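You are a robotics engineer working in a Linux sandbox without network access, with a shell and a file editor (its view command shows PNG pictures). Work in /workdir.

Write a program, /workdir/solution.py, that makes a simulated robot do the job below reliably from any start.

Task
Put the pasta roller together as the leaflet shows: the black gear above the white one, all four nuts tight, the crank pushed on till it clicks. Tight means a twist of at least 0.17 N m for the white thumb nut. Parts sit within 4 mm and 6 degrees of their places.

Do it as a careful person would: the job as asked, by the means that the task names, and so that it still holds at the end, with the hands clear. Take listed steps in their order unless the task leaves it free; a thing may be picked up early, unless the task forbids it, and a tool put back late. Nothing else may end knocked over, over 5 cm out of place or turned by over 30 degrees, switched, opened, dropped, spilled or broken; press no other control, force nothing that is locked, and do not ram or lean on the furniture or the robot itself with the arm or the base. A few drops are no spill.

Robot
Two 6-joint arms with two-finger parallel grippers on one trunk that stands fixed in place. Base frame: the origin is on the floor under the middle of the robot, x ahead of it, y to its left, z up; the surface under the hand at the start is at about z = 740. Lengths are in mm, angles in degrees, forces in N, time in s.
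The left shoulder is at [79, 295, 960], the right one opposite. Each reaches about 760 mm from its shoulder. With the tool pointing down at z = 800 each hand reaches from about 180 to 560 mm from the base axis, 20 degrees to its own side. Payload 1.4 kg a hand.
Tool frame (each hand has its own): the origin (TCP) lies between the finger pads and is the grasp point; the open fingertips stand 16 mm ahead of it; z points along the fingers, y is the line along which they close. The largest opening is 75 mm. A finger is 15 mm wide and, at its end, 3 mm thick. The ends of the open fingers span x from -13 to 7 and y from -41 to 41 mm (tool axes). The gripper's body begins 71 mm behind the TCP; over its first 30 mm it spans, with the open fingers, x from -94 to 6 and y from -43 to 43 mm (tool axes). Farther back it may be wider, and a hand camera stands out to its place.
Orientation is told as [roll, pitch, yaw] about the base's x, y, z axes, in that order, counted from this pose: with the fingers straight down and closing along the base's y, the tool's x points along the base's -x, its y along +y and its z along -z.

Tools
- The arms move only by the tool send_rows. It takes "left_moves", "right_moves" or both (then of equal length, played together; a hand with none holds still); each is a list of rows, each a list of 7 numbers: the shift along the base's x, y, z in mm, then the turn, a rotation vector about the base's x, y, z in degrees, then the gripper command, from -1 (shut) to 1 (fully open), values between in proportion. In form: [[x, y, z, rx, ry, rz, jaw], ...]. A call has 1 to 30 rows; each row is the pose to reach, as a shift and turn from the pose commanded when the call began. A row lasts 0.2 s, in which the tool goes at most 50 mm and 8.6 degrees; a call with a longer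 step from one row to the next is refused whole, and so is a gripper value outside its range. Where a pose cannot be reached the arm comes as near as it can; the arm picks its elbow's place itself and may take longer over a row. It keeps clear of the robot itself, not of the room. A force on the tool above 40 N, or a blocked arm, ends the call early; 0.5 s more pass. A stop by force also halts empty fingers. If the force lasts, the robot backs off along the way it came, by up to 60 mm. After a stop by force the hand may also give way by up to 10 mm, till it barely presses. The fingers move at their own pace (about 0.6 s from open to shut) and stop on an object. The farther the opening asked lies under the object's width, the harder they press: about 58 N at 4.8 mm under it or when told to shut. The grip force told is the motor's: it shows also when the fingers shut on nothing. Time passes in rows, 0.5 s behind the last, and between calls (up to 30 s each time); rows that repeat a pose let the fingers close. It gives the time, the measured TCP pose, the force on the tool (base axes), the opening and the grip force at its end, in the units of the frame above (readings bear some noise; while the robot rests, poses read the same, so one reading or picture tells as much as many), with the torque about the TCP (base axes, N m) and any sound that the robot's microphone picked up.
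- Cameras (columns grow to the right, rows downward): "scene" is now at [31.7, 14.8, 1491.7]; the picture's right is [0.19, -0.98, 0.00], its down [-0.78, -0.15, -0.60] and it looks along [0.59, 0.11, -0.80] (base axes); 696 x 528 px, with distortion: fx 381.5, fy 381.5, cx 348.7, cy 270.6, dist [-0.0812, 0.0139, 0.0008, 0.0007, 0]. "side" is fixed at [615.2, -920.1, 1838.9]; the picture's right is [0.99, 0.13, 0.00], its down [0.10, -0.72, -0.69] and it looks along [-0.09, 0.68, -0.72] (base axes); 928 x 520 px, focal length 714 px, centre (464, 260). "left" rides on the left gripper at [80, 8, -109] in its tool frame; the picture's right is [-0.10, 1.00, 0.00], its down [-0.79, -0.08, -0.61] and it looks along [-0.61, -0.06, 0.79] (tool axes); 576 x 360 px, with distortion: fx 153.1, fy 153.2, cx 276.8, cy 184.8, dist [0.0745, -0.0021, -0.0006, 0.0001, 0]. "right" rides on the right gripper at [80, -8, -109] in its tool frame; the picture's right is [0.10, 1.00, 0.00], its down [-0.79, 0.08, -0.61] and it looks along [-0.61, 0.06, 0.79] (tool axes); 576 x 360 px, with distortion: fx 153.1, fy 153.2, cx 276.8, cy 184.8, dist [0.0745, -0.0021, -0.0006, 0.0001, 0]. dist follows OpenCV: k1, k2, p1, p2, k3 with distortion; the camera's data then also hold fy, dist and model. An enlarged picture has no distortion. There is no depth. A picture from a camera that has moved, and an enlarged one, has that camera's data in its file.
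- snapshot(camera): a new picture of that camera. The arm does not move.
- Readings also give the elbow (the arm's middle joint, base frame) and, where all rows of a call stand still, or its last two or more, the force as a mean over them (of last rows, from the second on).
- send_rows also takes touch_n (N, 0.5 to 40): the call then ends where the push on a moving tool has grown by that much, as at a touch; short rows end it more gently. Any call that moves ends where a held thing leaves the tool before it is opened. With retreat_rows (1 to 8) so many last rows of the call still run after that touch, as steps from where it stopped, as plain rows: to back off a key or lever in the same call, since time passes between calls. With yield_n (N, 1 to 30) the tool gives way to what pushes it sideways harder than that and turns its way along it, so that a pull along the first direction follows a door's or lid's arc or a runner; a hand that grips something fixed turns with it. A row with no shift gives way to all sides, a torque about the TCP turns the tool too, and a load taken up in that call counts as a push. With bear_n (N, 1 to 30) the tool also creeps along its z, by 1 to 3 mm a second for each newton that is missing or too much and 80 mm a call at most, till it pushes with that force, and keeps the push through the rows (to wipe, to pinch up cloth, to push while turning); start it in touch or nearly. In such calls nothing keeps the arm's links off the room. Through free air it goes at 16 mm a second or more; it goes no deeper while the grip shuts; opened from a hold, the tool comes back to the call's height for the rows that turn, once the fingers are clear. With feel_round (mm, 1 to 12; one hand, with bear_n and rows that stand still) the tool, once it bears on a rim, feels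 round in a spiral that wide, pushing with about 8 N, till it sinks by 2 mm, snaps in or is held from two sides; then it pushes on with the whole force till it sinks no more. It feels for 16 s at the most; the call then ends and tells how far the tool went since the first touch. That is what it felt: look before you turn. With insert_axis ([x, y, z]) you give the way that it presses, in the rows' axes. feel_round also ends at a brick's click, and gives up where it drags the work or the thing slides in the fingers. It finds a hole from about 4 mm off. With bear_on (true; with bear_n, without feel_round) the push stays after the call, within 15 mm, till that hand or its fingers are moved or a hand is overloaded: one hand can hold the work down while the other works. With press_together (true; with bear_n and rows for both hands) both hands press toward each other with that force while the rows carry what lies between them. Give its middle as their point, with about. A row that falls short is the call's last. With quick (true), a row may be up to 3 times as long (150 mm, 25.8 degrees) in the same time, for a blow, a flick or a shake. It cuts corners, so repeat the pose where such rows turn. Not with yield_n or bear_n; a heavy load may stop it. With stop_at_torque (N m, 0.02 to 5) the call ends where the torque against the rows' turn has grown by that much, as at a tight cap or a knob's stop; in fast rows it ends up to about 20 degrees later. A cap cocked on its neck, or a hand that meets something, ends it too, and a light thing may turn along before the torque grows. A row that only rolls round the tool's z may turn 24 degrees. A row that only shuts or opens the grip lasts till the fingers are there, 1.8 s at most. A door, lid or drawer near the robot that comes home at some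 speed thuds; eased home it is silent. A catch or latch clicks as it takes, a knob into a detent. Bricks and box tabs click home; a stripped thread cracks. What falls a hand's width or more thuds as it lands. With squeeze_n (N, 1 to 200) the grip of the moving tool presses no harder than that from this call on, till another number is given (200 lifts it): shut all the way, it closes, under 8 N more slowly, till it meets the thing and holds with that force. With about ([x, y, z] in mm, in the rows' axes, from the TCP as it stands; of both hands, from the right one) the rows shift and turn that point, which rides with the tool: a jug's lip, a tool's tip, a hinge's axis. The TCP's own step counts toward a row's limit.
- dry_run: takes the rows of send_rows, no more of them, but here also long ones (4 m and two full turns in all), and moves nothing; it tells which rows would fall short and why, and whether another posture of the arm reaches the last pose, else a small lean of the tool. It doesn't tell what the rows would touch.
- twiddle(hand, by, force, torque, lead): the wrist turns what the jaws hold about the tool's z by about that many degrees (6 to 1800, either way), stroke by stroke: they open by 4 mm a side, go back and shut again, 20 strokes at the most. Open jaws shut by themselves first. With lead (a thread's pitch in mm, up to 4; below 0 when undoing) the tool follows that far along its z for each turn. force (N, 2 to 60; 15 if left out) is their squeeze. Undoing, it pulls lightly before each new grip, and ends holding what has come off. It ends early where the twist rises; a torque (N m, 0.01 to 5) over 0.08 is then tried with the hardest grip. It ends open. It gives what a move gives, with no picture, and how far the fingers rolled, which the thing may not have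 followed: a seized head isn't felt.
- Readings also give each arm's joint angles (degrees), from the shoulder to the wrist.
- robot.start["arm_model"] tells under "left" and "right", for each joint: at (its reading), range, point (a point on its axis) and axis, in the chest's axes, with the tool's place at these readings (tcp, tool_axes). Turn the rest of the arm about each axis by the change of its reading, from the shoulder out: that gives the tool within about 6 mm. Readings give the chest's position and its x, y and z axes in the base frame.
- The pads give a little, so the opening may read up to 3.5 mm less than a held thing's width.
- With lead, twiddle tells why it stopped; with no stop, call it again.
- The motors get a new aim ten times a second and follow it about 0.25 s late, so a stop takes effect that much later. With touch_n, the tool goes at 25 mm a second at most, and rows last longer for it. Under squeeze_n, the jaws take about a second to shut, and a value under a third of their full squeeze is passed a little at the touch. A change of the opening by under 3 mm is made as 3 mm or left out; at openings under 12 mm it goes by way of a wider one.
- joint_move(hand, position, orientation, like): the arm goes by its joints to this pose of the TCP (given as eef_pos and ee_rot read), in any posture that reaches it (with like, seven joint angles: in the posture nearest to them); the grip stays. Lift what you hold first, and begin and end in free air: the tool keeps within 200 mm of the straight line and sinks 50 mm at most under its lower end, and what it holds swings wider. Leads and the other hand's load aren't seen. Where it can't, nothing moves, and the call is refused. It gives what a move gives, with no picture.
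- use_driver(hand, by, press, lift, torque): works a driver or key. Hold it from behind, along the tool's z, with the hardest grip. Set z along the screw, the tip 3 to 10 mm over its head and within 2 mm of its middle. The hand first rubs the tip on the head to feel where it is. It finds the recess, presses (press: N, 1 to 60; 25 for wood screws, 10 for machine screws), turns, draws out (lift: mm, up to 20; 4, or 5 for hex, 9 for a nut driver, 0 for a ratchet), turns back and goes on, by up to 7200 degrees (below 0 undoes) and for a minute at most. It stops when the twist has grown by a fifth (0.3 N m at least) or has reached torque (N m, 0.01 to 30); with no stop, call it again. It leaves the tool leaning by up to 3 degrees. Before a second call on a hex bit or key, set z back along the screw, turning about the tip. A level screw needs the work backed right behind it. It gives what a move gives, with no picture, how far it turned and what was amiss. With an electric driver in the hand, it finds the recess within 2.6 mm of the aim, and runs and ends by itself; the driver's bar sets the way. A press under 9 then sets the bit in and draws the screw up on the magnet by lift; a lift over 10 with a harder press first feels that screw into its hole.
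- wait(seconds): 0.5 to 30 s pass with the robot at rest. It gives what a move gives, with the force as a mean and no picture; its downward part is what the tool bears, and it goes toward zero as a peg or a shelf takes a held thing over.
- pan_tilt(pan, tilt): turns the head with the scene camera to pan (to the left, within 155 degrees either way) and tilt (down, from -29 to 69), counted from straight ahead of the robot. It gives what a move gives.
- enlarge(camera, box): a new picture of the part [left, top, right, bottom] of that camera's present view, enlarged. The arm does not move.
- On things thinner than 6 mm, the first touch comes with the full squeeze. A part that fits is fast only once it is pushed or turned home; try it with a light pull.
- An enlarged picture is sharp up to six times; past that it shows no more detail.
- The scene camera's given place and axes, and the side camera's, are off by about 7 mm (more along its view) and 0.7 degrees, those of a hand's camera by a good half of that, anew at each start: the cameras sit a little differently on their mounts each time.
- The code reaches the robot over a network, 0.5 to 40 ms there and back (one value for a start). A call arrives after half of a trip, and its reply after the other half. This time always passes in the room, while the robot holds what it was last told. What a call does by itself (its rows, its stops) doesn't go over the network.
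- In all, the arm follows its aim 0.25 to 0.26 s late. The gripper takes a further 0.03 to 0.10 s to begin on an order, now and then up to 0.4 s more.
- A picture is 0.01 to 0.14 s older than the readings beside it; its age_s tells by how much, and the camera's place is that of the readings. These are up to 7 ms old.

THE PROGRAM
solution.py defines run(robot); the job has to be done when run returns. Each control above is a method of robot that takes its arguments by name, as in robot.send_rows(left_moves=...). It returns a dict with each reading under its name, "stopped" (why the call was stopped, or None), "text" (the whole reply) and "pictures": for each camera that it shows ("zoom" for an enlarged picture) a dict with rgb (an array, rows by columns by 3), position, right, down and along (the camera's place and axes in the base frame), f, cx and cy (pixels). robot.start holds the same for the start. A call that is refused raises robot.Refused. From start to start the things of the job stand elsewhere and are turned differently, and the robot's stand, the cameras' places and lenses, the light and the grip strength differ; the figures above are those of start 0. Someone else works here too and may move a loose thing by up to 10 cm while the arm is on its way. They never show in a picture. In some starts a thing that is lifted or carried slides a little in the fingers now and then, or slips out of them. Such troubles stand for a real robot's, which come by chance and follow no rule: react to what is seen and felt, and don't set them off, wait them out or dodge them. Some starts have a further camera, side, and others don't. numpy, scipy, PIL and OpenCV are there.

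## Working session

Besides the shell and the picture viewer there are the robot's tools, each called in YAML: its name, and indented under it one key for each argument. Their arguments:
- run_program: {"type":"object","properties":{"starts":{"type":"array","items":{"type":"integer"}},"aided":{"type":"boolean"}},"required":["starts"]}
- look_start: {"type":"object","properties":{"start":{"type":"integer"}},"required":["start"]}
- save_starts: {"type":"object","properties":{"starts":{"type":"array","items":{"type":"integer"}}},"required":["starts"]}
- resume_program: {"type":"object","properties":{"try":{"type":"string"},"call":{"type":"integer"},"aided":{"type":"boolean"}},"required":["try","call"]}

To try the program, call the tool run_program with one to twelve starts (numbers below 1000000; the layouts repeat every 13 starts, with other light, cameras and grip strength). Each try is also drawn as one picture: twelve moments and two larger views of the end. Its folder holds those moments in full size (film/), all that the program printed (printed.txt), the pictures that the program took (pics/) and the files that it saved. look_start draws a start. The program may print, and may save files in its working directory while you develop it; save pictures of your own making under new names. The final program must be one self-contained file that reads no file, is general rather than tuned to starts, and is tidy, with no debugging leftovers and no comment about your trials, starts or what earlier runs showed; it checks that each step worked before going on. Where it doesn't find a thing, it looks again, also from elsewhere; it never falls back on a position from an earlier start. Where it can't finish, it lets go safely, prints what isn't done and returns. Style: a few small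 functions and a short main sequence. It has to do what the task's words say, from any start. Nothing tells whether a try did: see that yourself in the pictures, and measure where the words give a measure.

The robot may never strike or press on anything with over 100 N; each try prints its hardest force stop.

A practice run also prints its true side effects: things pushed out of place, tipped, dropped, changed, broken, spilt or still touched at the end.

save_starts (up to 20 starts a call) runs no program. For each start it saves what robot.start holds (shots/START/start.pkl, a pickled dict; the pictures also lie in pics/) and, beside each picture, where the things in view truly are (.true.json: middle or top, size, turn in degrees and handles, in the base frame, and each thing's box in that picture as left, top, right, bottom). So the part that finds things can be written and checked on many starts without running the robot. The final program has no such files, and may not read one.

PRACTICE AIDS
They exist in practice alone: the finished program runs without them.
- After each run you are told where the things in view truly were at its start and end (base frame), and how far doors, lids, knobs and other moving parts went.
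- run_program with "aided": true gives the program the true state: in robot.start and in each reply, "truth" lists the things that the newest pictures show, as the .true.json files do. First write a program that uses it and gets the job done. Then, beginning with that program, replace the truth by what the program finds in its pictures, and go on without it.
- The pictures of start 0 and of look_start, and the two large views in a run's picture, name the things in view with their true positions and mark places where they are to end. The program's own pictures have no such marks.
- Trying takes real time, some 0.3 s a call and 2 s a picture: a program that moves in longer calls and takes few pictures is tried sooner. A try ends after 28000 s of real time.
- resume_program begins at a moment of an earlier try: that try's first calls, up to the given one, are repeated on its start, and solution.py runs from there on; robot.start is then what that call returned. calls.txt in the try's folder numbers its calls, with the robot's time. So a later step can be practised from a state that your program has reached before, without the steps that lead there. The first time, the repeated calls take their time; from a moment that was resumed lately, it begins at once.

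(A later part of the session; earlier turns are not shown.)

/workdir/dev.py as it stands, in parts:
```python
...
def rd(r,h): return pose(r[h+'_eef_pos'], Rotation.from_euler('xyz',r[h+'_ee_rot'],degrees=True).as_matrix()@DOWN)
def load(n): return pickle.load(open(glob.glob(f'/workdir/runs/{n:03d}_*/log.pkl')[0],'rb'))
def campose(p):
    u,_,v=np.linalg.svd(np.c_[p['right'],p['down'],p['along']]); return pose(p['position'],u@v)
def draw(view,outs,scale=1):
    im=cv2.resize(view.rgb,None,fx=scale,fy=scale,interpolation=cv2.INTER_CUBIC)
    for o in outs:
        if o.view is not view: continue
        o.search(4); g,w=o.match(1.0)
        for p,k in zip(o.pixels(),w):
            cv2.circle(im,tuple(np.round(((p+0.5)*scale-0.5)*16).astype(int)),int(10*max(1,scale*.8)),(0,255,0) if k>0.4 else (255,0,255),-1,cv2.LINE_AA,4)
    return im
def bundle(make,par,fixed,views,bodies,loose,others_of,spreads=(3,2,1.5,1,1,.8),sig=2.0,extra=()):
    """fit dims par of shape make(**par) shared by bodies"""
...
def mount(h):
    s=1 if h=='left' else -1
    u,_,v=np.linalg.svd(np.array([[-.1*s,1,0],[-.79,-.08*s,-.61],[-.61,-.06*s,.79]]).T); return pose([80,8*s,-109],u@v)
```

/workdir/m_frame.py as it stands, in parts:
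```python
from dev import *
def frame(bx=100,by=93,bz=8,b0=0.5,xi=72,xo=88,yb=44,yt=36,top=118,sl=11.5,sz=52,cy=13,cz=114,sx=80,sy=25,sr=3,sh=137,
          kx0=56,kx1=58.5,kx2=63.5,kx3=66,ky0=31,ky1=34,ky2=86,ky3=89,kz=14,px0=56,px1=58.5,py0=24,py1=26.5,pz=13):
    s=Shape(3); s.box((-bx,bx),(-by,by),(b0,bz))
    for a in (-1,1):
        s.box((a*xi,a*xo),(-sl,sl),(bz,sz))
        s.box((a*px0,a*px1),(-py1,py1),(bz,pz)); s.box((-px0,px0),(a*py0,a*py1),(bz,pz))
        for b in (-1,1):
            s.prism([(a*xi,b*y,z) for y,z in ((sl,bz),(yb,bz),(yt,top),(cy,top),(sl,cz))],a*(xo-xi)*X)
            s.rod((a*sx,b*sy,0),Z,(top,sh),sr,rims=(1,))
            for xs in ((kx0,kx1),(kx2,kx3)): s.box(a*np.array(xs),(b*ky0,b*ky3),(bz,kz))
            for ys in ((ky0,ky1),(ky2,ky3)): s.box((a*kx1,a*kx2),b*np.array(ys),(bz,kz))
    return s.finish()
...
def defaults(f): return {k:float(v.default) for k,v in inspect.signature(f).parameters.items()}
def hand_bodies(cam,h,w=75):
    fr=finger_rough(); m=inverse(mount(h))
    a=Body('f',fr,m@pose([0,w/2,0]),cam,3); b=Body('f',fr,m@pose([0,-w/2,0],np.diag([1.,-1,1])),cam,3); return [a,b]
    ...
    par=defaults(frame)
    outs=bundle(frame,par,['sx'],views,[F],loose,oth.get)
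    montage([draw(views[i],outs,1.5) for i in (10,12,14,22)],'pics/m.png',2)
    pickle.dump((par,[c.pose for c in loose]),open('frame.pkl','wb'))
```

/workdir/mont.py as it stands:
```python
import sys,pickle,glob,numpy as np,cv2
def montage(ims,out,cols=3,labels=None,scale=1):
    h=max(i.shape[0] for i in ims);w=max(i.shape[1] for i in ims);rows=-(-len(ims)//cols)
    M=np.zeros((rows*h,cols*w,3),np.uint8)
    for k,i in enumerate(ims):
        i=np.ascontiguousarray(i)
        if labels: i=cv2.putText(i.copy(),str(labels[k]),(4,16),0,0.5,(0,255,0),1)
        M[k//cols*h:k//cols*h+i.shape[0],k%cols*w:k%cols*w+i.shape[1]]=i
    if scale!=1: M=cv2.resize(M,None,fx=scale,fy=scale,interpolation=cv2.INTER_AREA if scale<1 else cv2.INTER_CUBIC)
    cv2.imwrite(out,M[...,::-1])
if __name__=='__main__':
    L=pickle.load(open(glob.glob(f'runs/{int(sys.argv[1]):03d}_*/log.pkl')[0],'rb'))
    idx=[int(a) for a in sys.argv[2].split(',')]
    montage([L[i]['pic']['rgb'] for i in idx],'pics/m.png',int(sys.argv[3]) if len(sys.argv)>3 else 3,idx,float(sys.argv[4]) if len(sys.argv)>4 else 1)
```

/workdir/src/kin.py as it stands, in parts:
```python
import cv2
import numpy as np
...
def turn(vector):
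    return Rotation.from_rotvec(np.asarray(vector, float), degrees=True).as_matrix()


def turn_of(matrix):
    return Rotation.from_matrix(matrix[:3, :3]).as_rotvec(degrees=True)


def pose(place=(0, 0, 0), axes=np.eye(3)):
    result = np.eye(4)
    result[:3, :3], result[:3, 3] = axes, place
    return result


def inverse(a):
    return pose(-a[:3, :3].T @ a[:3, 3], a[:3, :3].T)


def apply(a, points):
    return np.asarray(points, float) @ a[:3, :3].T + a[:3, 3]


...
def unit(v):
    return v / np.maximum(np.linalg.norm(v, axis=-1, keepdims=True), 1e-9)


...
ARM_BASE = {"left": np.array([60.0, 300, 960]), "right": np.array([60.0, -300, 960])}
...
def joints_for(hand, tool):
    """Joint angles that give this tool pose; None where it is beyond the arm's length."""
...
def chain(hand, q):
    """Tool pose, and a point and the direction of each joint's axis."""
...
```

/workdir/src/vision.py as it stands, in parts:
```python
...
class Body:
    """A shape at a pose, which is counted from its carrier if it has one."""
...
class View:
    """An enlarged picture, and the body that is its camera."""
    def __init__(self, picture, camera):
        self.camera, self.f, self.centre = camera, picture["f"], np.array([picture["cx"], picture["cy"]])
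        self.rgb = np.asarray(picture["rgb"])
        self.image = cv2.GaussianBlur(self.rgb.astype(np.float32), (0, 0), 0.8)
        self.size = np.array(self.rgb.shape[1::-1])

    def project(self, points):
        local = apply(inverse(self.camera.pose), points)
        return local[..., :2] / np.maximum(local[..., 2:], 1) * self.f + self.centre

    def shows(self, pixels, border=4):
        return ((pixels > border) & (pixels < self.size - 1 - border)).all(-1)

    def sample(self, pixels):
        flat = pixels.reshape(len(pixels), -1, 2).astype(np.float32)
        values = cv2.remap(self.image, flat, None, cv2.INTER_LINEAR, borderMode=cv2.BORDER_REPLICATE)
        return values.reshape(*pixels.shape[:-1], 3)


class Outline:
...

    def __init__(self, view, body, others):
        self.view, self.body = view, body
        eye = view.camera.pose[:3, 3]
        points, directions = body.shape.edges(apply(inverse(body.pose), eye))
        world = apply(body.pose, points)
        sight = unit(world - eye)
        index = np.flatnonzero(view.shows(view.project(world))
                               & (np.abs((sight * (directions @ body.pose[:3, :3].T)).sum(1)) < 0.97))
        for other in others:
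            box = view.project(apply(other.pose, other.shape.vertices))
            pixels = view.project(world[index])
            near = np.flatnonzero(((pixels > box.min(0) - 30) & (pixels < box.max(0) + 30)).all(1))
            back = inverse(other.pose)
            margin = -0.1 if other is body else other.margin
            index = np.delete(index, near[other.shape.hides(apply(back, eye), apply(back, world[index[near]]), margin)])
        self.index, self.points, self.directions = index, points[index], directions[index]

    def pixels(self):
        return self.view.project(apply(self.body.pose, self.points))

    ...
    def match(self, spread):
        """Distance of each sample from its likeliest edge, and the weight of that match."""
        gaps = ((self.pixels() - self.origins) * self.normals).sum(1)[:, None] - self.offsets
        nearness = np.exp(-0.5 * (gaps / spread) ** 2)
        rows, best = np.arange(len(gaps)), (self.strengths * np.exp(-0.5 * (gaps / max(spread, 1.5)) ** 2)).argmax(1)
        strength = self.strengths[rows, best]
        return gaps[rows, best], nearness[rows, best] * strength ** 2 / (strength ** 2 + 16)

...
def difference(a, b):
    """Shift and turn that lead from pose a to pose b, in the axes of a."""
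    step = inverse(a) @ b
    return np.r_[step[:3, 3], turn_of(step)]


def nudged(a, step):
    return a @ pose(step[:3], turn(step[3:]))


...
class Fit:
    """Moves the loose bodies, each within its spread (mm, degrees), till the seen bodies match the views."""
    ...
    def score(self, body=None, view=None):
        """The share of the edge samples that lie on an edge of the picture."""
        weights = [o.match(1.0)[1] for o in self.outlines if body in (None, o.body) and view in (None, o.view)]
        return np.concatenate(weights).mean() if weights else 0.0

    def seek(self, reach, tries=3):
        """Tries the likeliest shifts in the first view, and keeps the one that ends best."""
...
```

View /workdir/pics/m.png

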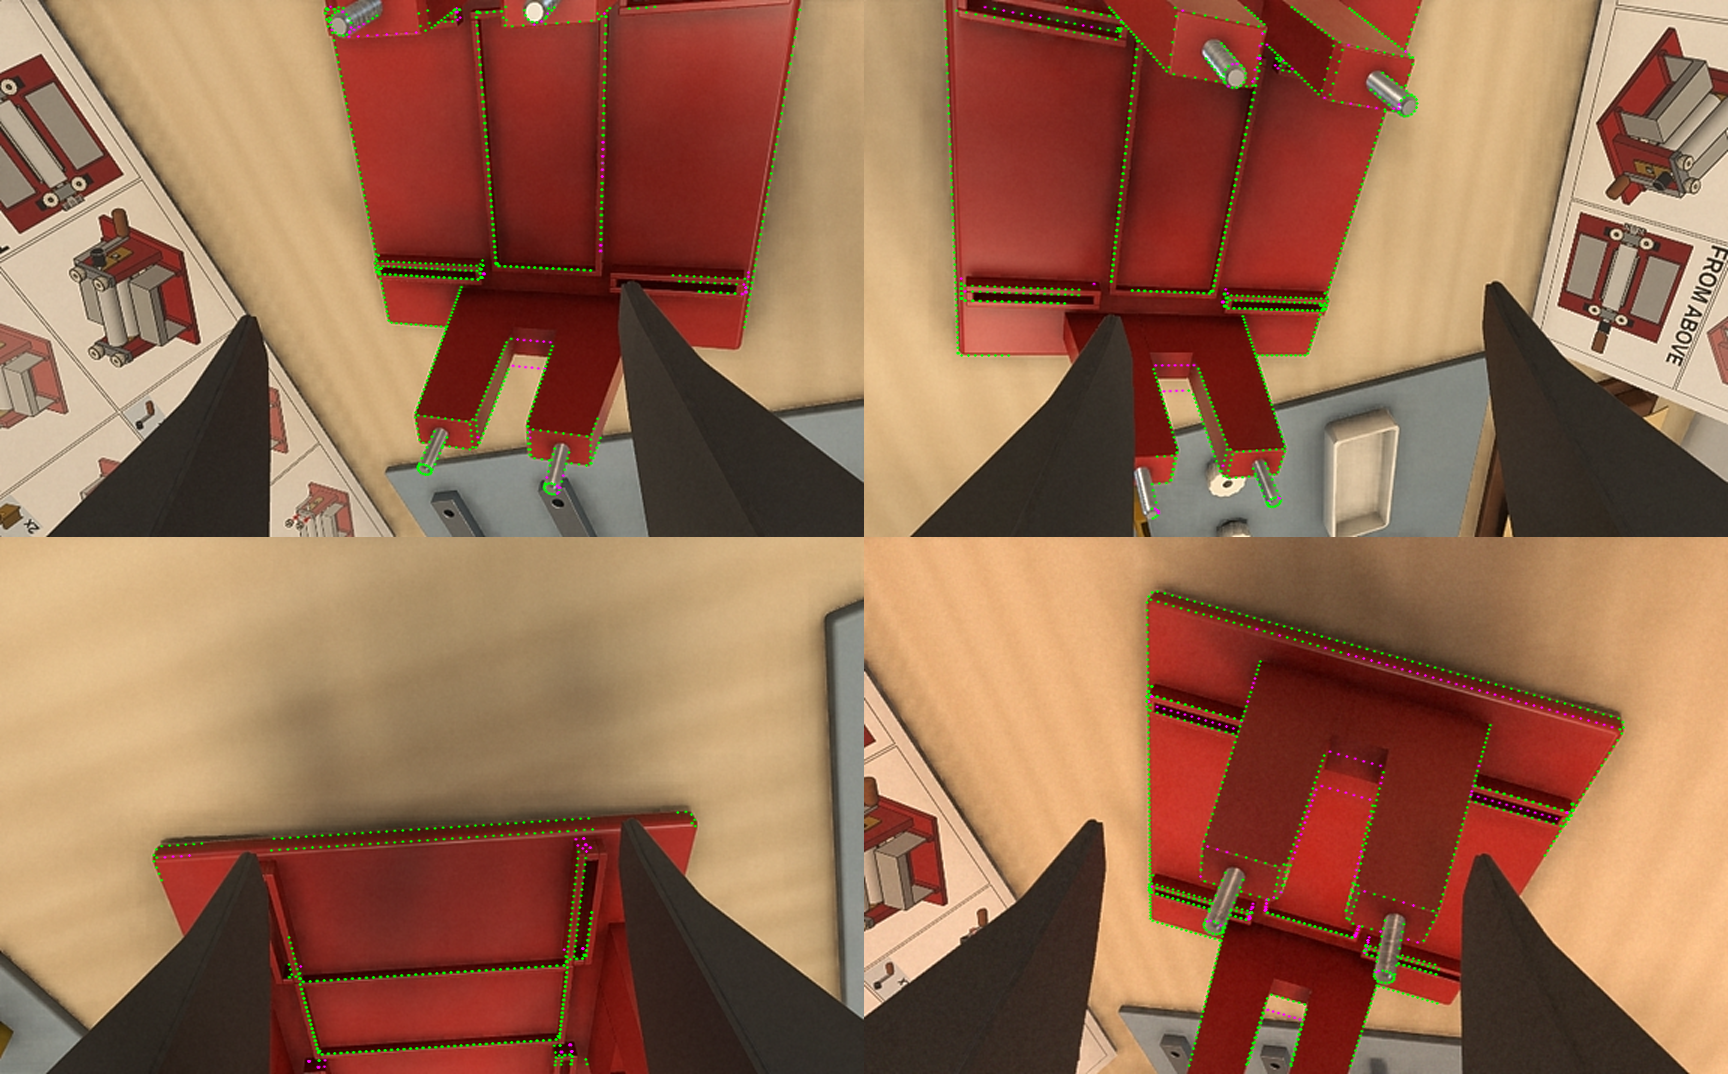

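```bash
cd /workdir && python3 - <<'EOF'
import re
s=open('m_frame.py').read()
s=s.replace("bx=100,by=93,bz=8,b0=0.5,xi=72,xo=88,yb=44,yt=36,top=118,sl=11.5,sz=52,cy=13,cz=114,sx=80,sy=25,sr=3,sh=137","bx=99.6,by=92.6,bz=11.8,b0=4.4,xi=72,xo=88,yb=46,yt=36,top=115,sl=10.5,sz=45,cy=12.2,cz=112,sx=80,sy=25,sr=3,sh=137")
s=s.replace("kx0=56,kx1=58.5,kx2=63.5,kx3=66,ky0=31,ky1=34,ky2=86,ky3=89,kz=14,px0=56,px1=58.5,py0=24,py1=26.5,pz=13):","kx0=55.3,kx3=63.7,ky0=32.3,ky3=90.3,kz=20,px0=56,py0=24,pz=16,kw=2.4,pw=2.4):\n    kx1=kx0+kw;kx2=kx3-kw;ky1=ky0+kw;ky2=ky3-kw;px1=px0+pw;py1=py0+pw")
s=s.replace("['sx'],views,[F],loose,oth.get)","['sx','top'],[v for v in views if v.f>400],[F],loose,oth.get,spreads=(1.5,1,1,.8,.8))").replace("(10,12,14,22)],'pics/m.png',2)","(0,22)],'pics/m.png',2)")
open('m_frame.py','w').write(s)
EOF
python3 m_frame.py
```

```text
1840 0.1016080379486084
(2,) 0.59 [-9.88 -8.56 -9.01 -0.07  0.39 -0.2 ] 0.12
(7, 6) 0.69 [-25.33 -13.16   2.85  -5.37   6.24  -4.53] 0.17
(10, 9) 0.66 [-24.47  -7.49  -0.82  -5.06   6.15  -4.42] 0.12
(13, 12) 0.70 [-29.5   -1.43   4.9   -2.86   7.98  -2.55] 0.13
(16, 15) 0.71 [-16.44 -11.66  -0.64  -4.93   3.02  -6.8 ] 0.25
(19, 18) 0.65 [-8.79  3.   -3.61 -1.17  0.82 -8.14] 0.22
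(22, 21) 0.48 [-14.29   7.    -2.81  -0.3    6.26  -2.22] 0.13
(25, 24) 0.60 [-21.55  -0.39   4.28  -3.39   5.46  -4.51] 0.11
(28, 27) 0.69 [-26.51  -8.1    0.68  -5.64   6.48  -5.88] 0.18
(85, 84) 0.69 [ 9.56 -5.21  2.25 -2.89 -0.4   0.2 ] 0.16
(88, 87) 0.73 [10.82 -1.8   4.91 -2.52 -1.13 -0.98] 0.14
(91, 90) 0.75 [ 9.66  0.88  4.21 -1.9  -1.82 -1.51] 0.13
bx=98.90, by=91.87, bz=13.09, b0=4.93, xi=72.03, xo=87.83, yb=45.84, yt=35.86, sl=10.59, sz=46.39, cy=12.24, cz=111.94, sy=25.02, sr=2.84, sh=137.06, kx0=54.18, kx3=64.64, ky0=31.31, ky3=88.64, kz=22.32, px0=56.87, py0=25.48, pz=16.01, kw=2.91, pw=-0.00 score 0.80
```

View /workdir/pics/m.png

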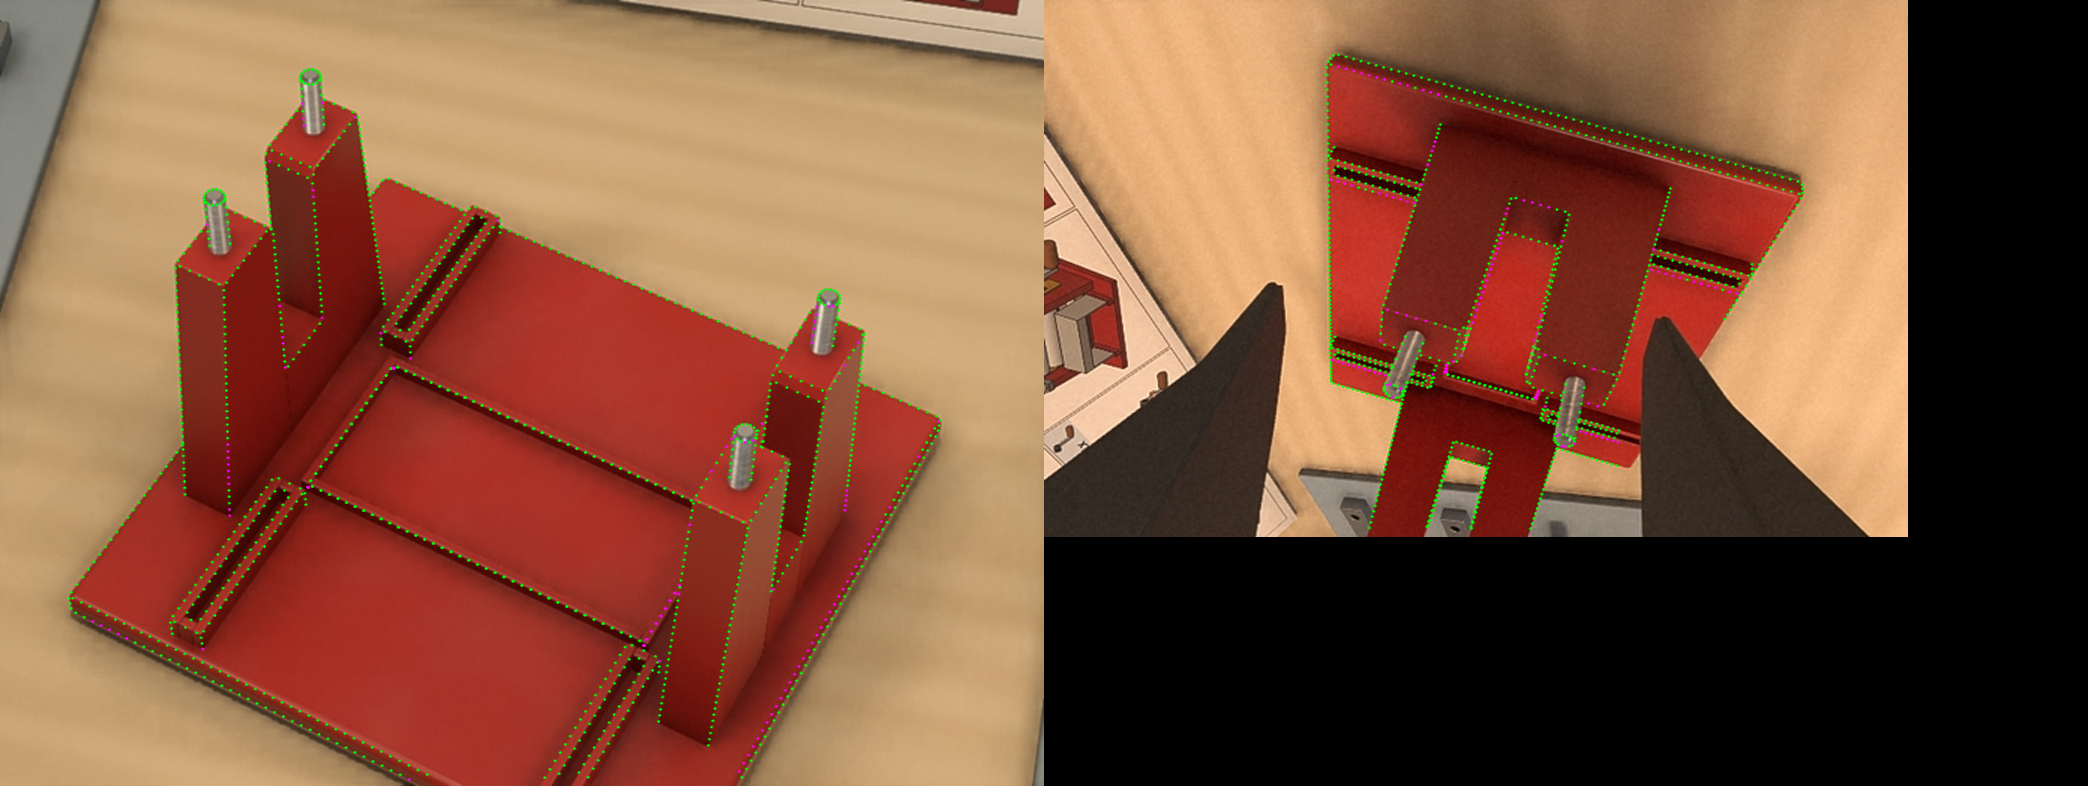

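```bash
cd /workdir && cat > src/shape.py <<'EOF'


# ---------------------------------------------------------------- shapes

class Shape:
    """A union of convex solids, with points sampled along its edges."""

    def __init__(self, step):
        self.step, self.solids, self.corners = step, [], []
        self.samples = []  # rows of point (3), direction (3) and, on the axis of something round, its radius

    def line(self, a, b, radius=0.0):
        a, b = np.asarray(a, float), np.asarray(b, float)
        count = int(np.linalg.norm(b - a) / self.step + 0.437)
        for share in (np.arange(count) + 0.5) / max(count, 1):
            for way in (1, -1) if radius else (1,):
                self.samples.append([*(a + share * (b - a)), *(way * unit(b - a)), radius])

    def ring(self, centre, axis, radius):
        for spoke in spokes(axis, max(12, int(6.3 * radius / self.step))):
            self.samples.append([*(centre + radius * spoke), *np.cross(axis, spoke), 0.0])

    def hull(self, points):
        self.corners.append(np.asarray(points, float))
        self.solids.append(np.unique(ConvexHull(points).equations.round(5), axis=0))

    def prism(self, outline, length):
        near = np.asarray(outline, float)
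        self.hull(np.r_[near, near + length])
        for a, b in zip(near, np.roll(near, 1, 0)):
            for ends in ((a, b), (a + length, b + length), (a, a + length)):
                self.line(*ends)

    def box(self, xs, ys, zs):
        self.prism([(xs[i], ys[j], zs[0]) for i, j in ((0, 0), (0, 1), (1, 1), (1, 0))], (zs[1] - zs[0]) * Z)

    def soft_box(self, xs, ys, zs, radius):
        """A box with rounded edges."""
        core = np.array(list(product(*[(min(span) + radius, max(span) - radius) for span in (xs, ys, zs)])))
        bulges = unit(np.array([v for v in product((-1.0, 0, 1), repeat=3) if 0 < np.abs(v).sum() < 3]))
        self.hull((core[:, None] + radius * bulges).reshape(-1, 3))
        for a, b in combinations(core, 2):
            if np.count_nonzero(a - b) == 1:
                self.line(a, b, radius)

    def rod(self, centre, axis, ends, radius, outlined=True):
        a, b = (np.asarray(centre, float) + end * axis for end in ends)
        rim = radius * spokes(axis, 20 if radius > 6.3 else 12)
        self.hull(np.r_[a + rim, b + rim])
        if outlined:
            self.line(a, b, radius)
            self.ring(a, axis, radius)
            self.ring(b, axis, radius)

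    def finish(self):
        self.planes = np.vstack(self.solids).astype(np.float32)
        self.firsts = np.cumsum([0] + [len(solid) for solid in self.solids[:-1]])
        self.vertices = np.vstack(self.corners)
        self.samples = np.array(self.samples).reshape(-1, 7)
        return self

    def edges(self, eye):
        """Edge points and their directions, as seen from this eye."""
        points, directions, radii = self.samples[:, :3], self.samples[:, 3:6], self.samples[:, 6:]
        across = eye - points
        across -= directions * (across * directions).sum(1, keepdims=True)
        sine = np.clip(radii / np.maximum(np.linalg.norm(across, axis=1, keepdims=True), 1e-6), 0, 1)
        across = unit(across)
        return points + radii * (sine * across + np.sqrt(1 - sine ** 2) * np.cross(directions, across)), directions

    def distance(self, points):
        """At least how far points lie outside the shape; below 0 inside."""
        return np.maximum.reduceat(points @ self.planes[:, :3].T + self.planes[:, 3], self.firsts, axis=1).min(1)

    def cast(self, eye, rays, margin=0.0):
        """How far each ray goes till it meets the shape (grown by the margin), and the normal there."""
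        reach, normals = np.full(len(rays), np.inf), np.zeros((len(rays), 3))
        for solid in self.solids:
            slope = solid[:, :3] @ rays.T
            slope[np.abs(slope) < 1e-9] = 1e-9
            crossing = (margin - solid[:, :3] @ eye - solid[:, 3])[:, None] / slope
            entering = np.where(slope < 0, crossing, 0)
            enter = entering.max(0)
            hit = np.flatnonzero((enter < np.where(slope > 0, crossing, np.inf).min(0)) & (enter < reach))
            reach[hit], normals[hit] = enter[hit], solid[entering[:, hit].argmax(0), :3]
        return reach, normals


def spokes(axis, count):
    angles = np.linspace(0, 2 * np.pi, count, endpoint=False)[:, None]
    return np.cos(angles) * np.roll(axis, 1) + np.sin(angles) * np.roll(axis, 2)
EOF
sed -i 's/^import cv2/from itertools import combinations, product\n\nimport cv2/' src/kin.py
python3 - <<'EOF'
s=open('/workdir/src/vision.py').read()
a=s.index("    def __init__(self, view, body, others):"); b=s.index("    def pixels(self):")
s=s[:a]+'''    def __init__(self, view, body, others):
        self.view, self.body = view, body
        eye = apply(inverse(body.pose), view.camera.pose[:3, 3])
        points, directions = body.shape.edges(eye)
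        world = apply(body.pose, points)
        sideways = np.cross(unit(points - eye), directions)
        index = np.flatnonzero(view.shows(view.project(world)) & (np.linalg.norm(sideways, axis=1) > 0.25))
        for other in others:
            index = index[~view.hidden(world[index], other, -0.1 if other is body else other.margin)]
        sight = points[index] - eye
        beside = unit(sideways[index]) * np.maximum(0.3, 1.2 * np.linalg.norm(sight, axis=1, keepdims=True) / view.f)
        (near, face), (far, other_face) = (body.shape.cast(eye, unit(sight + way * beside)) for way in (1, -1))
        crease = ((face * other_face).sum(1) < 0.75) & (np.minimum(near, far) < np.inf)
        self.outer = np.isinf(near + far)[crease]
        self.index = index[crease]
        self.points, self.directions = points[self.index], directions[self.index]

'''+s[b:]
s=s.replace('''    def sample(self, pixels):''','''    def hidden(self, points, body, margin):
        """Which of the points this body hides."""
        box, pixels = self.project(apply(body.pose, body.shape.vertices)), self.project(points)
        near = np.flatnonzero(((pixels > box.min(0) - 40) & (pixels < box.max(0) + 40)).all(1))
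        result = np.zeros(len(points), bool)
        if len(near):
            eye = apply(inverse(body.pose), self.camera.pose[:3, 3])
            sight = apply(inverse(body.pose), points[near]) - eye
            result[near] = body.shape.cast(eye, unit(sight), margin)[0] < np.linalg.norm(sight, axis=1)
        return result

    def sample(self, pixels):''')
s=s.replace('''        return gaps[rows, best], nearness[rows, best] * strength ** 2 / (strength ** 2 + 16)''','''        trust = np.where(self.outer | (spread < 2), 1, 0.15)
        return gaps[rows, best], trust * nearness[rows, best] * strength ** 2 / (strength ** 2 + 16)''')
open('/workdir/src/vision.py','w').write(s)
s=open('/workdir/m_frame.py').read()
s=s.replace("s.box((-bx,bx),(-by,by),(b0,bz))","s.soft_box((-bx,bx),(-by,by),(b0,bz),br)").replace(",rims=(1,)","")
s=s.replace("bx=99.6,by=92.6,bz=11.8,b0=4.4,","bx=100,by=93,br=2,bz=13,b0=3,").replace("sz=45","sz=46.5").replace("kx0=55.3,kx3=63.7,ky0=32.3,ky3=90.3,kz=20,px0=56,py0=24,pz=16,kw=2.4,pw=2.4","kx0=54.2,kx3=64.8,ky0=31.2,ky3=88.8,kz=22,px0=56,py0=24,pz=17,kw=3,pw=3")
open('/workdir/m_frame.py','w').write(s)
EOF
python3 m_frame.py; sed -i 's/self.rgb.astype(np.float32), (0, 0), 0.8)/self.rgb.astype(np.float32)**2\/200, (0, 0), 0.8)/' src/vision.py; python3 m_frame.py | tail -1;  sed -i 's/astype(np.float32)\*\*2\/200/astype(np.float32)/' src/vision.py
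```

```text
3532 0.039528608322143555
(2,) 0.74 [-9.01 -5.61 -8.47  0.13  0.33 -0.25] 0.14
(7, 6) 0.72 [-24.49 -14.48   2.93  -5.58   6.09  -4.51] 0.17
(10, 9) 0.74 [-24.3   -8.88  -1.13  -5.3    6.09  -4.38] 0.13
(13, 12) 0.80 [-30.17  -7.47   3.09  -3.69   7.93  -2.95] 0.15
(16, 15) 0.80 [-15.9  -11.83  -1.17  -4.96   2.93  -6.85] 0.27
(19, 18) 0.83 [-9.75 -4.74 -7.03 -2.61  0.81 -7.93] 0.23
(22, 21) 0.84 [-28.25   9.17  -1.31   0.08   8.68  -2.47] 0.15
(25, 24) 0.79 [-25.81 -14.11   2.94  -5.56   6.08  -4.24] 0.10
(28, 27) 0.74 [-26.81  -8.96   0.67  -5.82   6.53  -5.88] 0.21
(85, 84) 0.76 [ 9.45 -6.13  2.37 -3.08 -0.38  0.2 ] 0.18
(88, 87) 0.79 [10.91 -2.27  4.57 -2.64 -1.14 -0.94] 0.16
(91, 90) 0.79 [ 9.71  0.63  4.07 -2.   -1.84 -1.47] 0.14
bx=99.52, by=92.64, br=2.73, bz=13.50, b0=4.23, xi=72.02, xo=87.84, yb=45.79, yt=35.86, sl=10.58, sz=46.16, cy=12.18, cz=111.10(±0.3), sy=25.01, sr=2.78, sh=136.98, kx0=54.20, kx3=64.68, ky0=31.33, ky3=88.64, kz=22.12, px0=55.83, py0=23.93, pz=17.92, kw=2.89, pw=2.72 score 0.82
bx=99.69, by=92.85, br=2.73, bz=13.48, b0=4.91, xi=72.02, xo=87.80, yb=45.85, yt=35.99, sl=10.61, sz=46.27, cy=12.16, cz=111.36(±0.3), sy=25.10, sr=2.71, sh=137.02, kx0=54.17, kx3=64.61, ky0=31.37, ky3=88.65, kz=22.25, px0=55.82, py0=23.96, pz=18.10, kw=2.78, pw=2.64 score 0.73
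```

```bash
cd /workdir && python3 m_frame.py >/dev/null; cat > m_arm.py <<'EOF'
from dev import *
from scipy.optimize import least_squares
def armfit(h,obs,verbose=True):
    def model(x,T): return nudged(chain(h,joints_for(h,T)+x[:6])[0]@mount(h),x[6:12])
    def res(x): return np.r_[np.concatenate([difference(model(x,T),C)/[1,1,1,.2,.2,.2] for T,C in obs]),x[:6]/3,x[6:9]/3,x[9:12]/.3]
    s=least_squares(res,np.zeros(12))
    if verbose:
        print(h,s.x)
        for T,C in obs: print(difference(model(s.x,T)@inverse(mount(h)),C@inverse(mount(h))),(C@inverse(mount(h)))[:3,3]-T[:3,3],turn_of(C@inverse(mount(h))@inverse(T)))
    return lambda T: model(s.x,T)
L=load(3); par,C=pickle.load(open('frame.pkl','rb'))
I=[2,7,10,13,16,19,22,25,28,85,88,91]
ARM={h:armfit(h,[(rd(L[i]['read'],h),c) for i,c in zip(I,C) if L[i]['cam']==h],__name__=='__main__') for h in ARM_BASE}
if __name__=='__main__':
  np.set_printoptions(precision=4)
  for i in (7,85): print(inverse(rd(L[i]['read'],L[i]['cam']))@campose(L[i]['pic']))
EOF
python3 m_arm.py
```

```text
left [-1.19 -5.34  6.36 -5.81  1.92  8.47 -1.69 -4.96  5.86 -0.65  0.11  0.03]
[-0.88  0.07 -0.44  0.11 -0.   -0.19] [-2.79 -9.09 -1.93] [-0.75 -5.71  7.59]
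[-2.32  0.93 -2.37 -0.33  0.12  0.07] [-2.48 -8.73  3.97] [-2.31 -4.88  7.58]
[ 1.12 -0.66  1.19  0.15 -0.25  0.08] [-6.81 -7.77 -0.73] [-0.99 -5.58  7.31]
[ 0.96  3.17  2.71 -0.11  0.17 -0.14] [ 2.9  -8.57  1.22] [-0.88 -5.1   7.71]
[ 0.22  1.79  0.07 -0.08 -0.04  0.39] [ 4.18 -5.91  7.8 ] [-1.43 -4.4   7.35]
[ 2.25 -1.88  0.57 -0.11  0.23  0.16] [-9.01 -2.97  5.21] [-2.83 -4.67  7.27]
[-3.3  -1.86 -1.3   0.03  0.2   0.08] [ -2.16 -10.6   -0.9 ] [-0.53 -5.66  7.3 ]
[ 1.47 -1.67 -0.01  0.32 -0.72 -0.47] [ -0.17 -12.02   2.05] [-2.48 -8.13  7.25]
right [ 1.07 -2.83  5.28 -5.19 -0.54 -1.15  1.5  -0.82  0.47 -0.35 -0.13 -0.13]
[ 0.09 -1.57 -0.39  0.14 -0.07  0.28] [-2.4   9.2   0.54] [ 1.88 -2.51 -0.55]
[-0.56  0.9   0.27 -0.07  0.   -0.16] [-3.9  10.52 -0.81] [ 1.86 -2.51 -0.  ]
[ 0.21  0.71 -0.01  0.   -0.09 -0.12] [-4.02  9.43  0.07] [ 1.86 -2.61  0.  ]
[[  -0.096    -0.787    -0.6094   79.6186]
 [   0.9954   -0.0752   -0.0597    8.6086]
 [   0.0011   -0.6124    0.7906 -109.4078]
 [   0.        0.        0.        1.    ]]
[[   0.0981   -0.7873   -0.6088   79.2462]
 [   0.9952    0.0771    0.0607   -7.4901]
 [  -0.0008   -0.6118    0.791  -109.789 ]
 [   0.        0.        0.        1.    ]]
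```

```bash
cd /workdir && cat > m_parts.py <<'EOF'
from dev import *
from m_frame import defaults,hand_bodies
from m_arm import ARM,L
import sys
def block(xo=11.5,xi=8.6,yo=14,yb=10,yn=6.3,zn=18,h=34):
    s=Shape(1.5); s.box((-xo,xo),(-yb,yb),(0,zn))
    for b in (-1,1):
        s.box((-xo,xo),(b*yn,b*yb),(0,h))
        for a in (-1,1): s.box((a*xi,a*xo),(b*yn,b*yo),(0,h))
    return s.finish()
def bridge(x=9,y=37,h=10,hy=25,r=3.6):
    s=Shape(1.5); s.box((-x,x),(-y,y),(0,h))
    for b in (-1,1): s.ring(np.array([0,b*hy,h]),Z,r,True)
    return s.finish()
def table(xo=61,xi=58,y=25,h=74,za=59,yi=22):
    s=Shape(2.5); s.box((-xo,xo),(-y,y),(za,h))
    for a in (-1,1): s.box((a*xi,a*xo),(-y,y),(0,h))
    return s.finish()
def tray(x=55,y=23,h=20,r=4,w=3,z0=1):
    s=Shape(2.5)
    for a in (-1,1):
        s.box((a*(x-w),a*x),(r-y,y-r),(z0,h)); s.box((r-x,x-r),(a*(y-w),a*y),(z0,h))
    s.samples=[p for p in s.samples if abs(p[5])<.5]
    s.hull([(a*(x-1.5),b*(y-1.5),z) for a in (-1,1) for b in (-1,1) for z in (z0,3)])
    return s.finish()
def roller(r=15,x=65,sr=5.5,end=97,g0=-101,g1=-91,gr=15.5):
    s=Shape(2); s.rod((0,0,0),X,(-x,x),r); s.rod((0,0,0),X,(g1,end),sr); s.rod((0,0,0),X,(g0,g1),18,False)
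    return s.finish()
def nut(r=11.4,h=16,hr=3,z0=5):
    s=Shape(1); s.rod((0,0,0),Z,(z0,h),r); s.ring(h*Z,Z,hr,True); s.rod((0,0,0),Z,(0,z0),7,False)
    return s.finish()
def crank(r=10,l=24,hr=5.8,a0=14,a1=22,aw=5.5,al=69,hy=62,gr=9.5,g1=68):
    s=Shape(1.5); s.rod((0,0,0),X,(0,l),r); s.ring(0*X,X,hr,True); s.box((a0,a1),(0,al),(-aw,aw)); s.rod((0,hy,0),X,(a1+2,g1),gr)
    return s.finish()
J=dict(block=(block,pose([447,-152,748],turn(-92*Z)),[3,56,57,59,60,62,63,66]),
 bridge=(bridge,pose([586,348,748],turn(2*Z)),[4,7,13,34,37,42,45]),
 table=(table,pose([581,483,748],turn(-88*Z)),[4,43,48,49,51,52,40]),
 tray=(tray,pose([608,-129,748],turn(-92*Z)),[3,71,75,81,66]),
 white=(roller,pose([437,421,770],turn(-88*Z)),[4,30,31,33,36,37,39,40]),
 black=(lambda r=15,x=65,sr=5.5,end=115:roller(r,x,sr,end),pose([507,424,770],turn(-88*Z)),[4,34,36,37,39,43,46,52]),
 nut=(nut,pose([514,-154,748]),[3,59,62,65,74,80]),
 crank=(crank,pose([566,-222,759],turn(-92*Z)),[3,72,74,77,80]))
ims=[]
for name in sys.argv[1:]:
    make,T,idx=J[name]; B=Body(name,make(),T); views=[];loose={};oth={}
    for i in idx:
        e=L[i]; c0=nudged(campose(e['pic']),np.array([-9.01,-5.61,-8.47,0.13,0.33,-0.25])) if e['cam']=='scene' else ARM[e['cam']](rd(e['read'],e['cam']))
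        cam=Body('cam',None,c0); v=View(e['pic'],cam); fb=hand_bodies(cam,e['cam']) if e['cam']!='scene' else []
        f=Fit([v],[B],{cam:[5]*3+[.7]*3},fb)
        if not f.outlines: continue
        f.seek(40); print(i,'%.2f'%f.score(),difference(T,c0@inverse(cam.pose)@T).round(1),end='; ')
        if f.score()<.3: continue
        views.append(v); loose[cam]=[5]*3+[.5]*3; oth[v]=[B]+fb
    par=defaults(make); print()
    outs=bundle(make,par,{'block':['yo','h'],'bridge':['hy'],'table':['xo'],'tray':['h'],'nut':['h']}.get(name,[]),views,[B],loose,oth.get)
    for v in views[:6]:
        p=v.project(apply(B.pose,B.shape.vertices)); c=(p.min(0)+p.max(0))/2; sc=280/(np.ptp(p,axis=0).max()+16)
        ims.append(cv2.getRectSubPix(draw(v,outs,sc),(280,280),tuple(c*sc)))
    while len(ims)%6: ims.append(ims[0]*0)
if ims: montage(ims,'pics/m.png',6)
EOF
python3 - <<'EOF'
s=open('/workdir/src/shape.py').read()
s=s.replace("def ring(self, centre, axis, radius):","def ring(self, centre, axis, radius, hole=False):").replace("*np.cross(axis, spoke), 0.0])","*np.cross(axis, spoke), 0, hole])").replace("*(way * unit(b - a)), radius])","*(way * unit(b - a)), radius, 0])").replace("reshape(-1, 7)","reshape(-1, 8)").replace("self.samples[:, 6:]","self.samples[:, 6:7]").replace("  # rows of point (3), direction (3) and, on the axis of something round, its radius","  # rows: point, direction, radius (on the axis of something round), 1 on a hole's rim")
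open('/workdir/src/shape.py','w').write(s)
s=open('/workdir/src/vision.py').read()
s=s.replace("        self.outer = np.isinf(near + far)[crease]\n","        hole = body.shape.samples[index, 7] > 0\n        crease |= hole\n        self.outer = (np.isinf(near + far) | hole)[crease]\n")
open('/workdir/src/vision.py','w').write(s)
EOF
python3 m_parts.py block bridge table tray; cp pics/m.png pics/m1.png;python3 m_parts.py white black nut crank
```

```text
3 0.73 [ 0.5 -0.8  3.3  0.3 -0.   0.3]; 56 0.81 [ 0.8 -2.9 -0.3 -0.2 -0.3 -0.1]; 57 0.52 [-0.5  1.  -0.3 -0.  -0.1  0.1]; 59 0.73 [ 2.6 -4.   0.9  0.2 -0.2  0.1]; 60 0.78 [ 2.7 -3.9  0.8  0.2 -0.2  0.2]; 62 0.70 [-2.8 -7.1 -1.4 -0.4 -0.8  0.5]; 63 0.73 [-2.9 -7.1 -1.8 -0.4 -0.6  0.5]; 66 0.69 [-6.3 -2.9 -0.3  0.3  1.7  0.7]; 
xo=11.61, xi=8.57, yb=10.09, yn=6.30, zn=21.07 score 0.76
4 0.86 [ 0.8  0.6 -0.7 -0.  -0.2  0.2]; 7 0.89 [ 0.7  0.5 -0.9  0.  -0.3  0. ]; 13 0.90 [ 0.9  0.6  0.8 -0.1 -0.4  0.1]; 34 0.88 [  3.8 -11.6   1.8  -0.3  -0.4  -0.7]; 37 0.87 [  2.  -10.2  -0.   -0.2  -0.5  -0.7]; 42 0.81 [  7.4 -11.8   4.6  -0.3  -0.7  -0.5]; 45 0.72 [  5.8 -10.3   4.5   0.4  -0.4   0.4]; 
x=9.05, y=36.96, h=9.38, r=3.44 score 0.87
4 0.74 [-0.4  0.3  0.3  0.3  0.   0.2]; 43 0.61 [10.7  6.   5.5  1.5  0.4 -0.6]; 48 0.68 [10.9  9.1  6.   2.   0.6  0.3]; 49 0.68 [11.1  8.2  5.8  0.2  0.5  0.2]; 51 0.69 [13.3  7.2  5.6 -0.2  0.6  0.1]; 52 0.79 [12.9  7.8  5.2  0.2  0.7  0.2]; 40 0.67 [-7.1  0.1  6.2  0.2 -0.5 -0.1]; 
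xi=58.47, y=24.92, h=73.91, za=56.24(±0.2), yi=22.00(±2.0) score 0.79
3 0.82 [ 1.1 -2.1  3.8 -0.1 -0.3  0.2]; 71 0.80 [-5.2 -4.5 -1.1 -2.1 -0.1  0.6]; 75 0.86 [ -3.1   3.2 -12.2   0.1   0.1   0.7]; 81 0.84 [-6.7 -2.9 -3.1  0.5  0.2  0.6]; 66 0.70 [-5.3  4.  -4.4  0.6  0.3  0.2]; 
x=54.61(±0.3), y=22.88, r=3.98(±2.0), w=0.00, z0=0.60 score 0.82
4 0.55 [ 9.7 -8.1 13.4  0.  -0.1  0.1]; 30 0.73 [ 6.5 -6.9  6.  -0.1  0.1 -0.2]; 31 0.77 [ 6.7 -6.2  5.1 -0.1 -0.1 -0.3]; 33 0.62 [11.5  5.5 -0.2  0.3 -1.  -0.5]; 36 0.64 [14.4  3.1 -1.9  0.2 -0.3  0.2]; 37 0.64 [10.1  2.8 11.3  0.1 -0.3  0.3]; 39 0.86 [ 8.1  3.3 16.4  0.1  0.1  0.3]; 40 0.76 [ 8.3  3.  16.1  0.2 -0.2 -0. ]; 
r=15.40, x=64.79(±0.3), sr=5.61, end=99.00(±0.5), g0=-101.00(±2.0), g1=-89.69(±0.5), gr=15.50(±2.0) score 0.70
4 0.48 [ 12.3 -11.7  17.8   0.   -0.2  -0.1]; 34 0.59 [12.6  6.5 -0.6  0.3  0.1 -1.2]; 36 0.52 [13.3  3.2 -7.5  0.1 -1.2  0. ]; 37 0.59 [11.7  0.6  6.3  0.1 -0.9 -0.7]; 39 0.81 [ 9.5 -0.1 12.3  0.2  0.2  0. ]; 43 0.67 [16.2  2.  12.7  0.4  0.4  0.2]; 46 0.47 [ 0.7  7.6 -2.8  0.3 -0.1 -0.2]; 52 0.49 [  1.4  15.7 -15.5   0.9  -0.4   0.3]; 
r=15.52, x=63.85(±0.2), sr=5.86, end=113.53(±0.3) score 0.68
3 0.91 [-0.7 -0.6  2.9 -0.2 -0.   0.1]; 59 0.83 [-2.5 -0.7 -2.1 -0.4  0.   0.1]; 62 0.74 [-7.2  3.3 -2.3  0.   0.7  0. ]; 65 0.78 [-4.1  5.6  1.9  0.1  0.2  0.2]; 74 0.73 [-2.7  7.4  0.1  0.3  0.1 -0.1]; 80 0.00 [-0.  0.  0. -0.  0. -0.]; 
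r=11.50, hr=3.09, z0=5.43 score 0.84
3 0.37 [-0.6 16.9 12.1  1.1  0.3 -0.7]; 72 0.48 [-10.8   6.9  14.6   1.7  -1.    0.6]; 74 0.29 [-7.6 20.3 -4.   0.8  0.5  1.2]; 77 0.49 [-3.1 12.7 11.2  2.1 -1.1  1. ]; 80 0.52 [-4.9 25.3 -1.   1.  -0.4  0.3]; 
r=10.51, l=23.21, hr=6.04, a0=16.29, a1=22.58, aw=5.43, al=71.42(±0.5), hy=61.68(±0.4), gr=10.70, g1=68.81(±0.4) score 0.62
```

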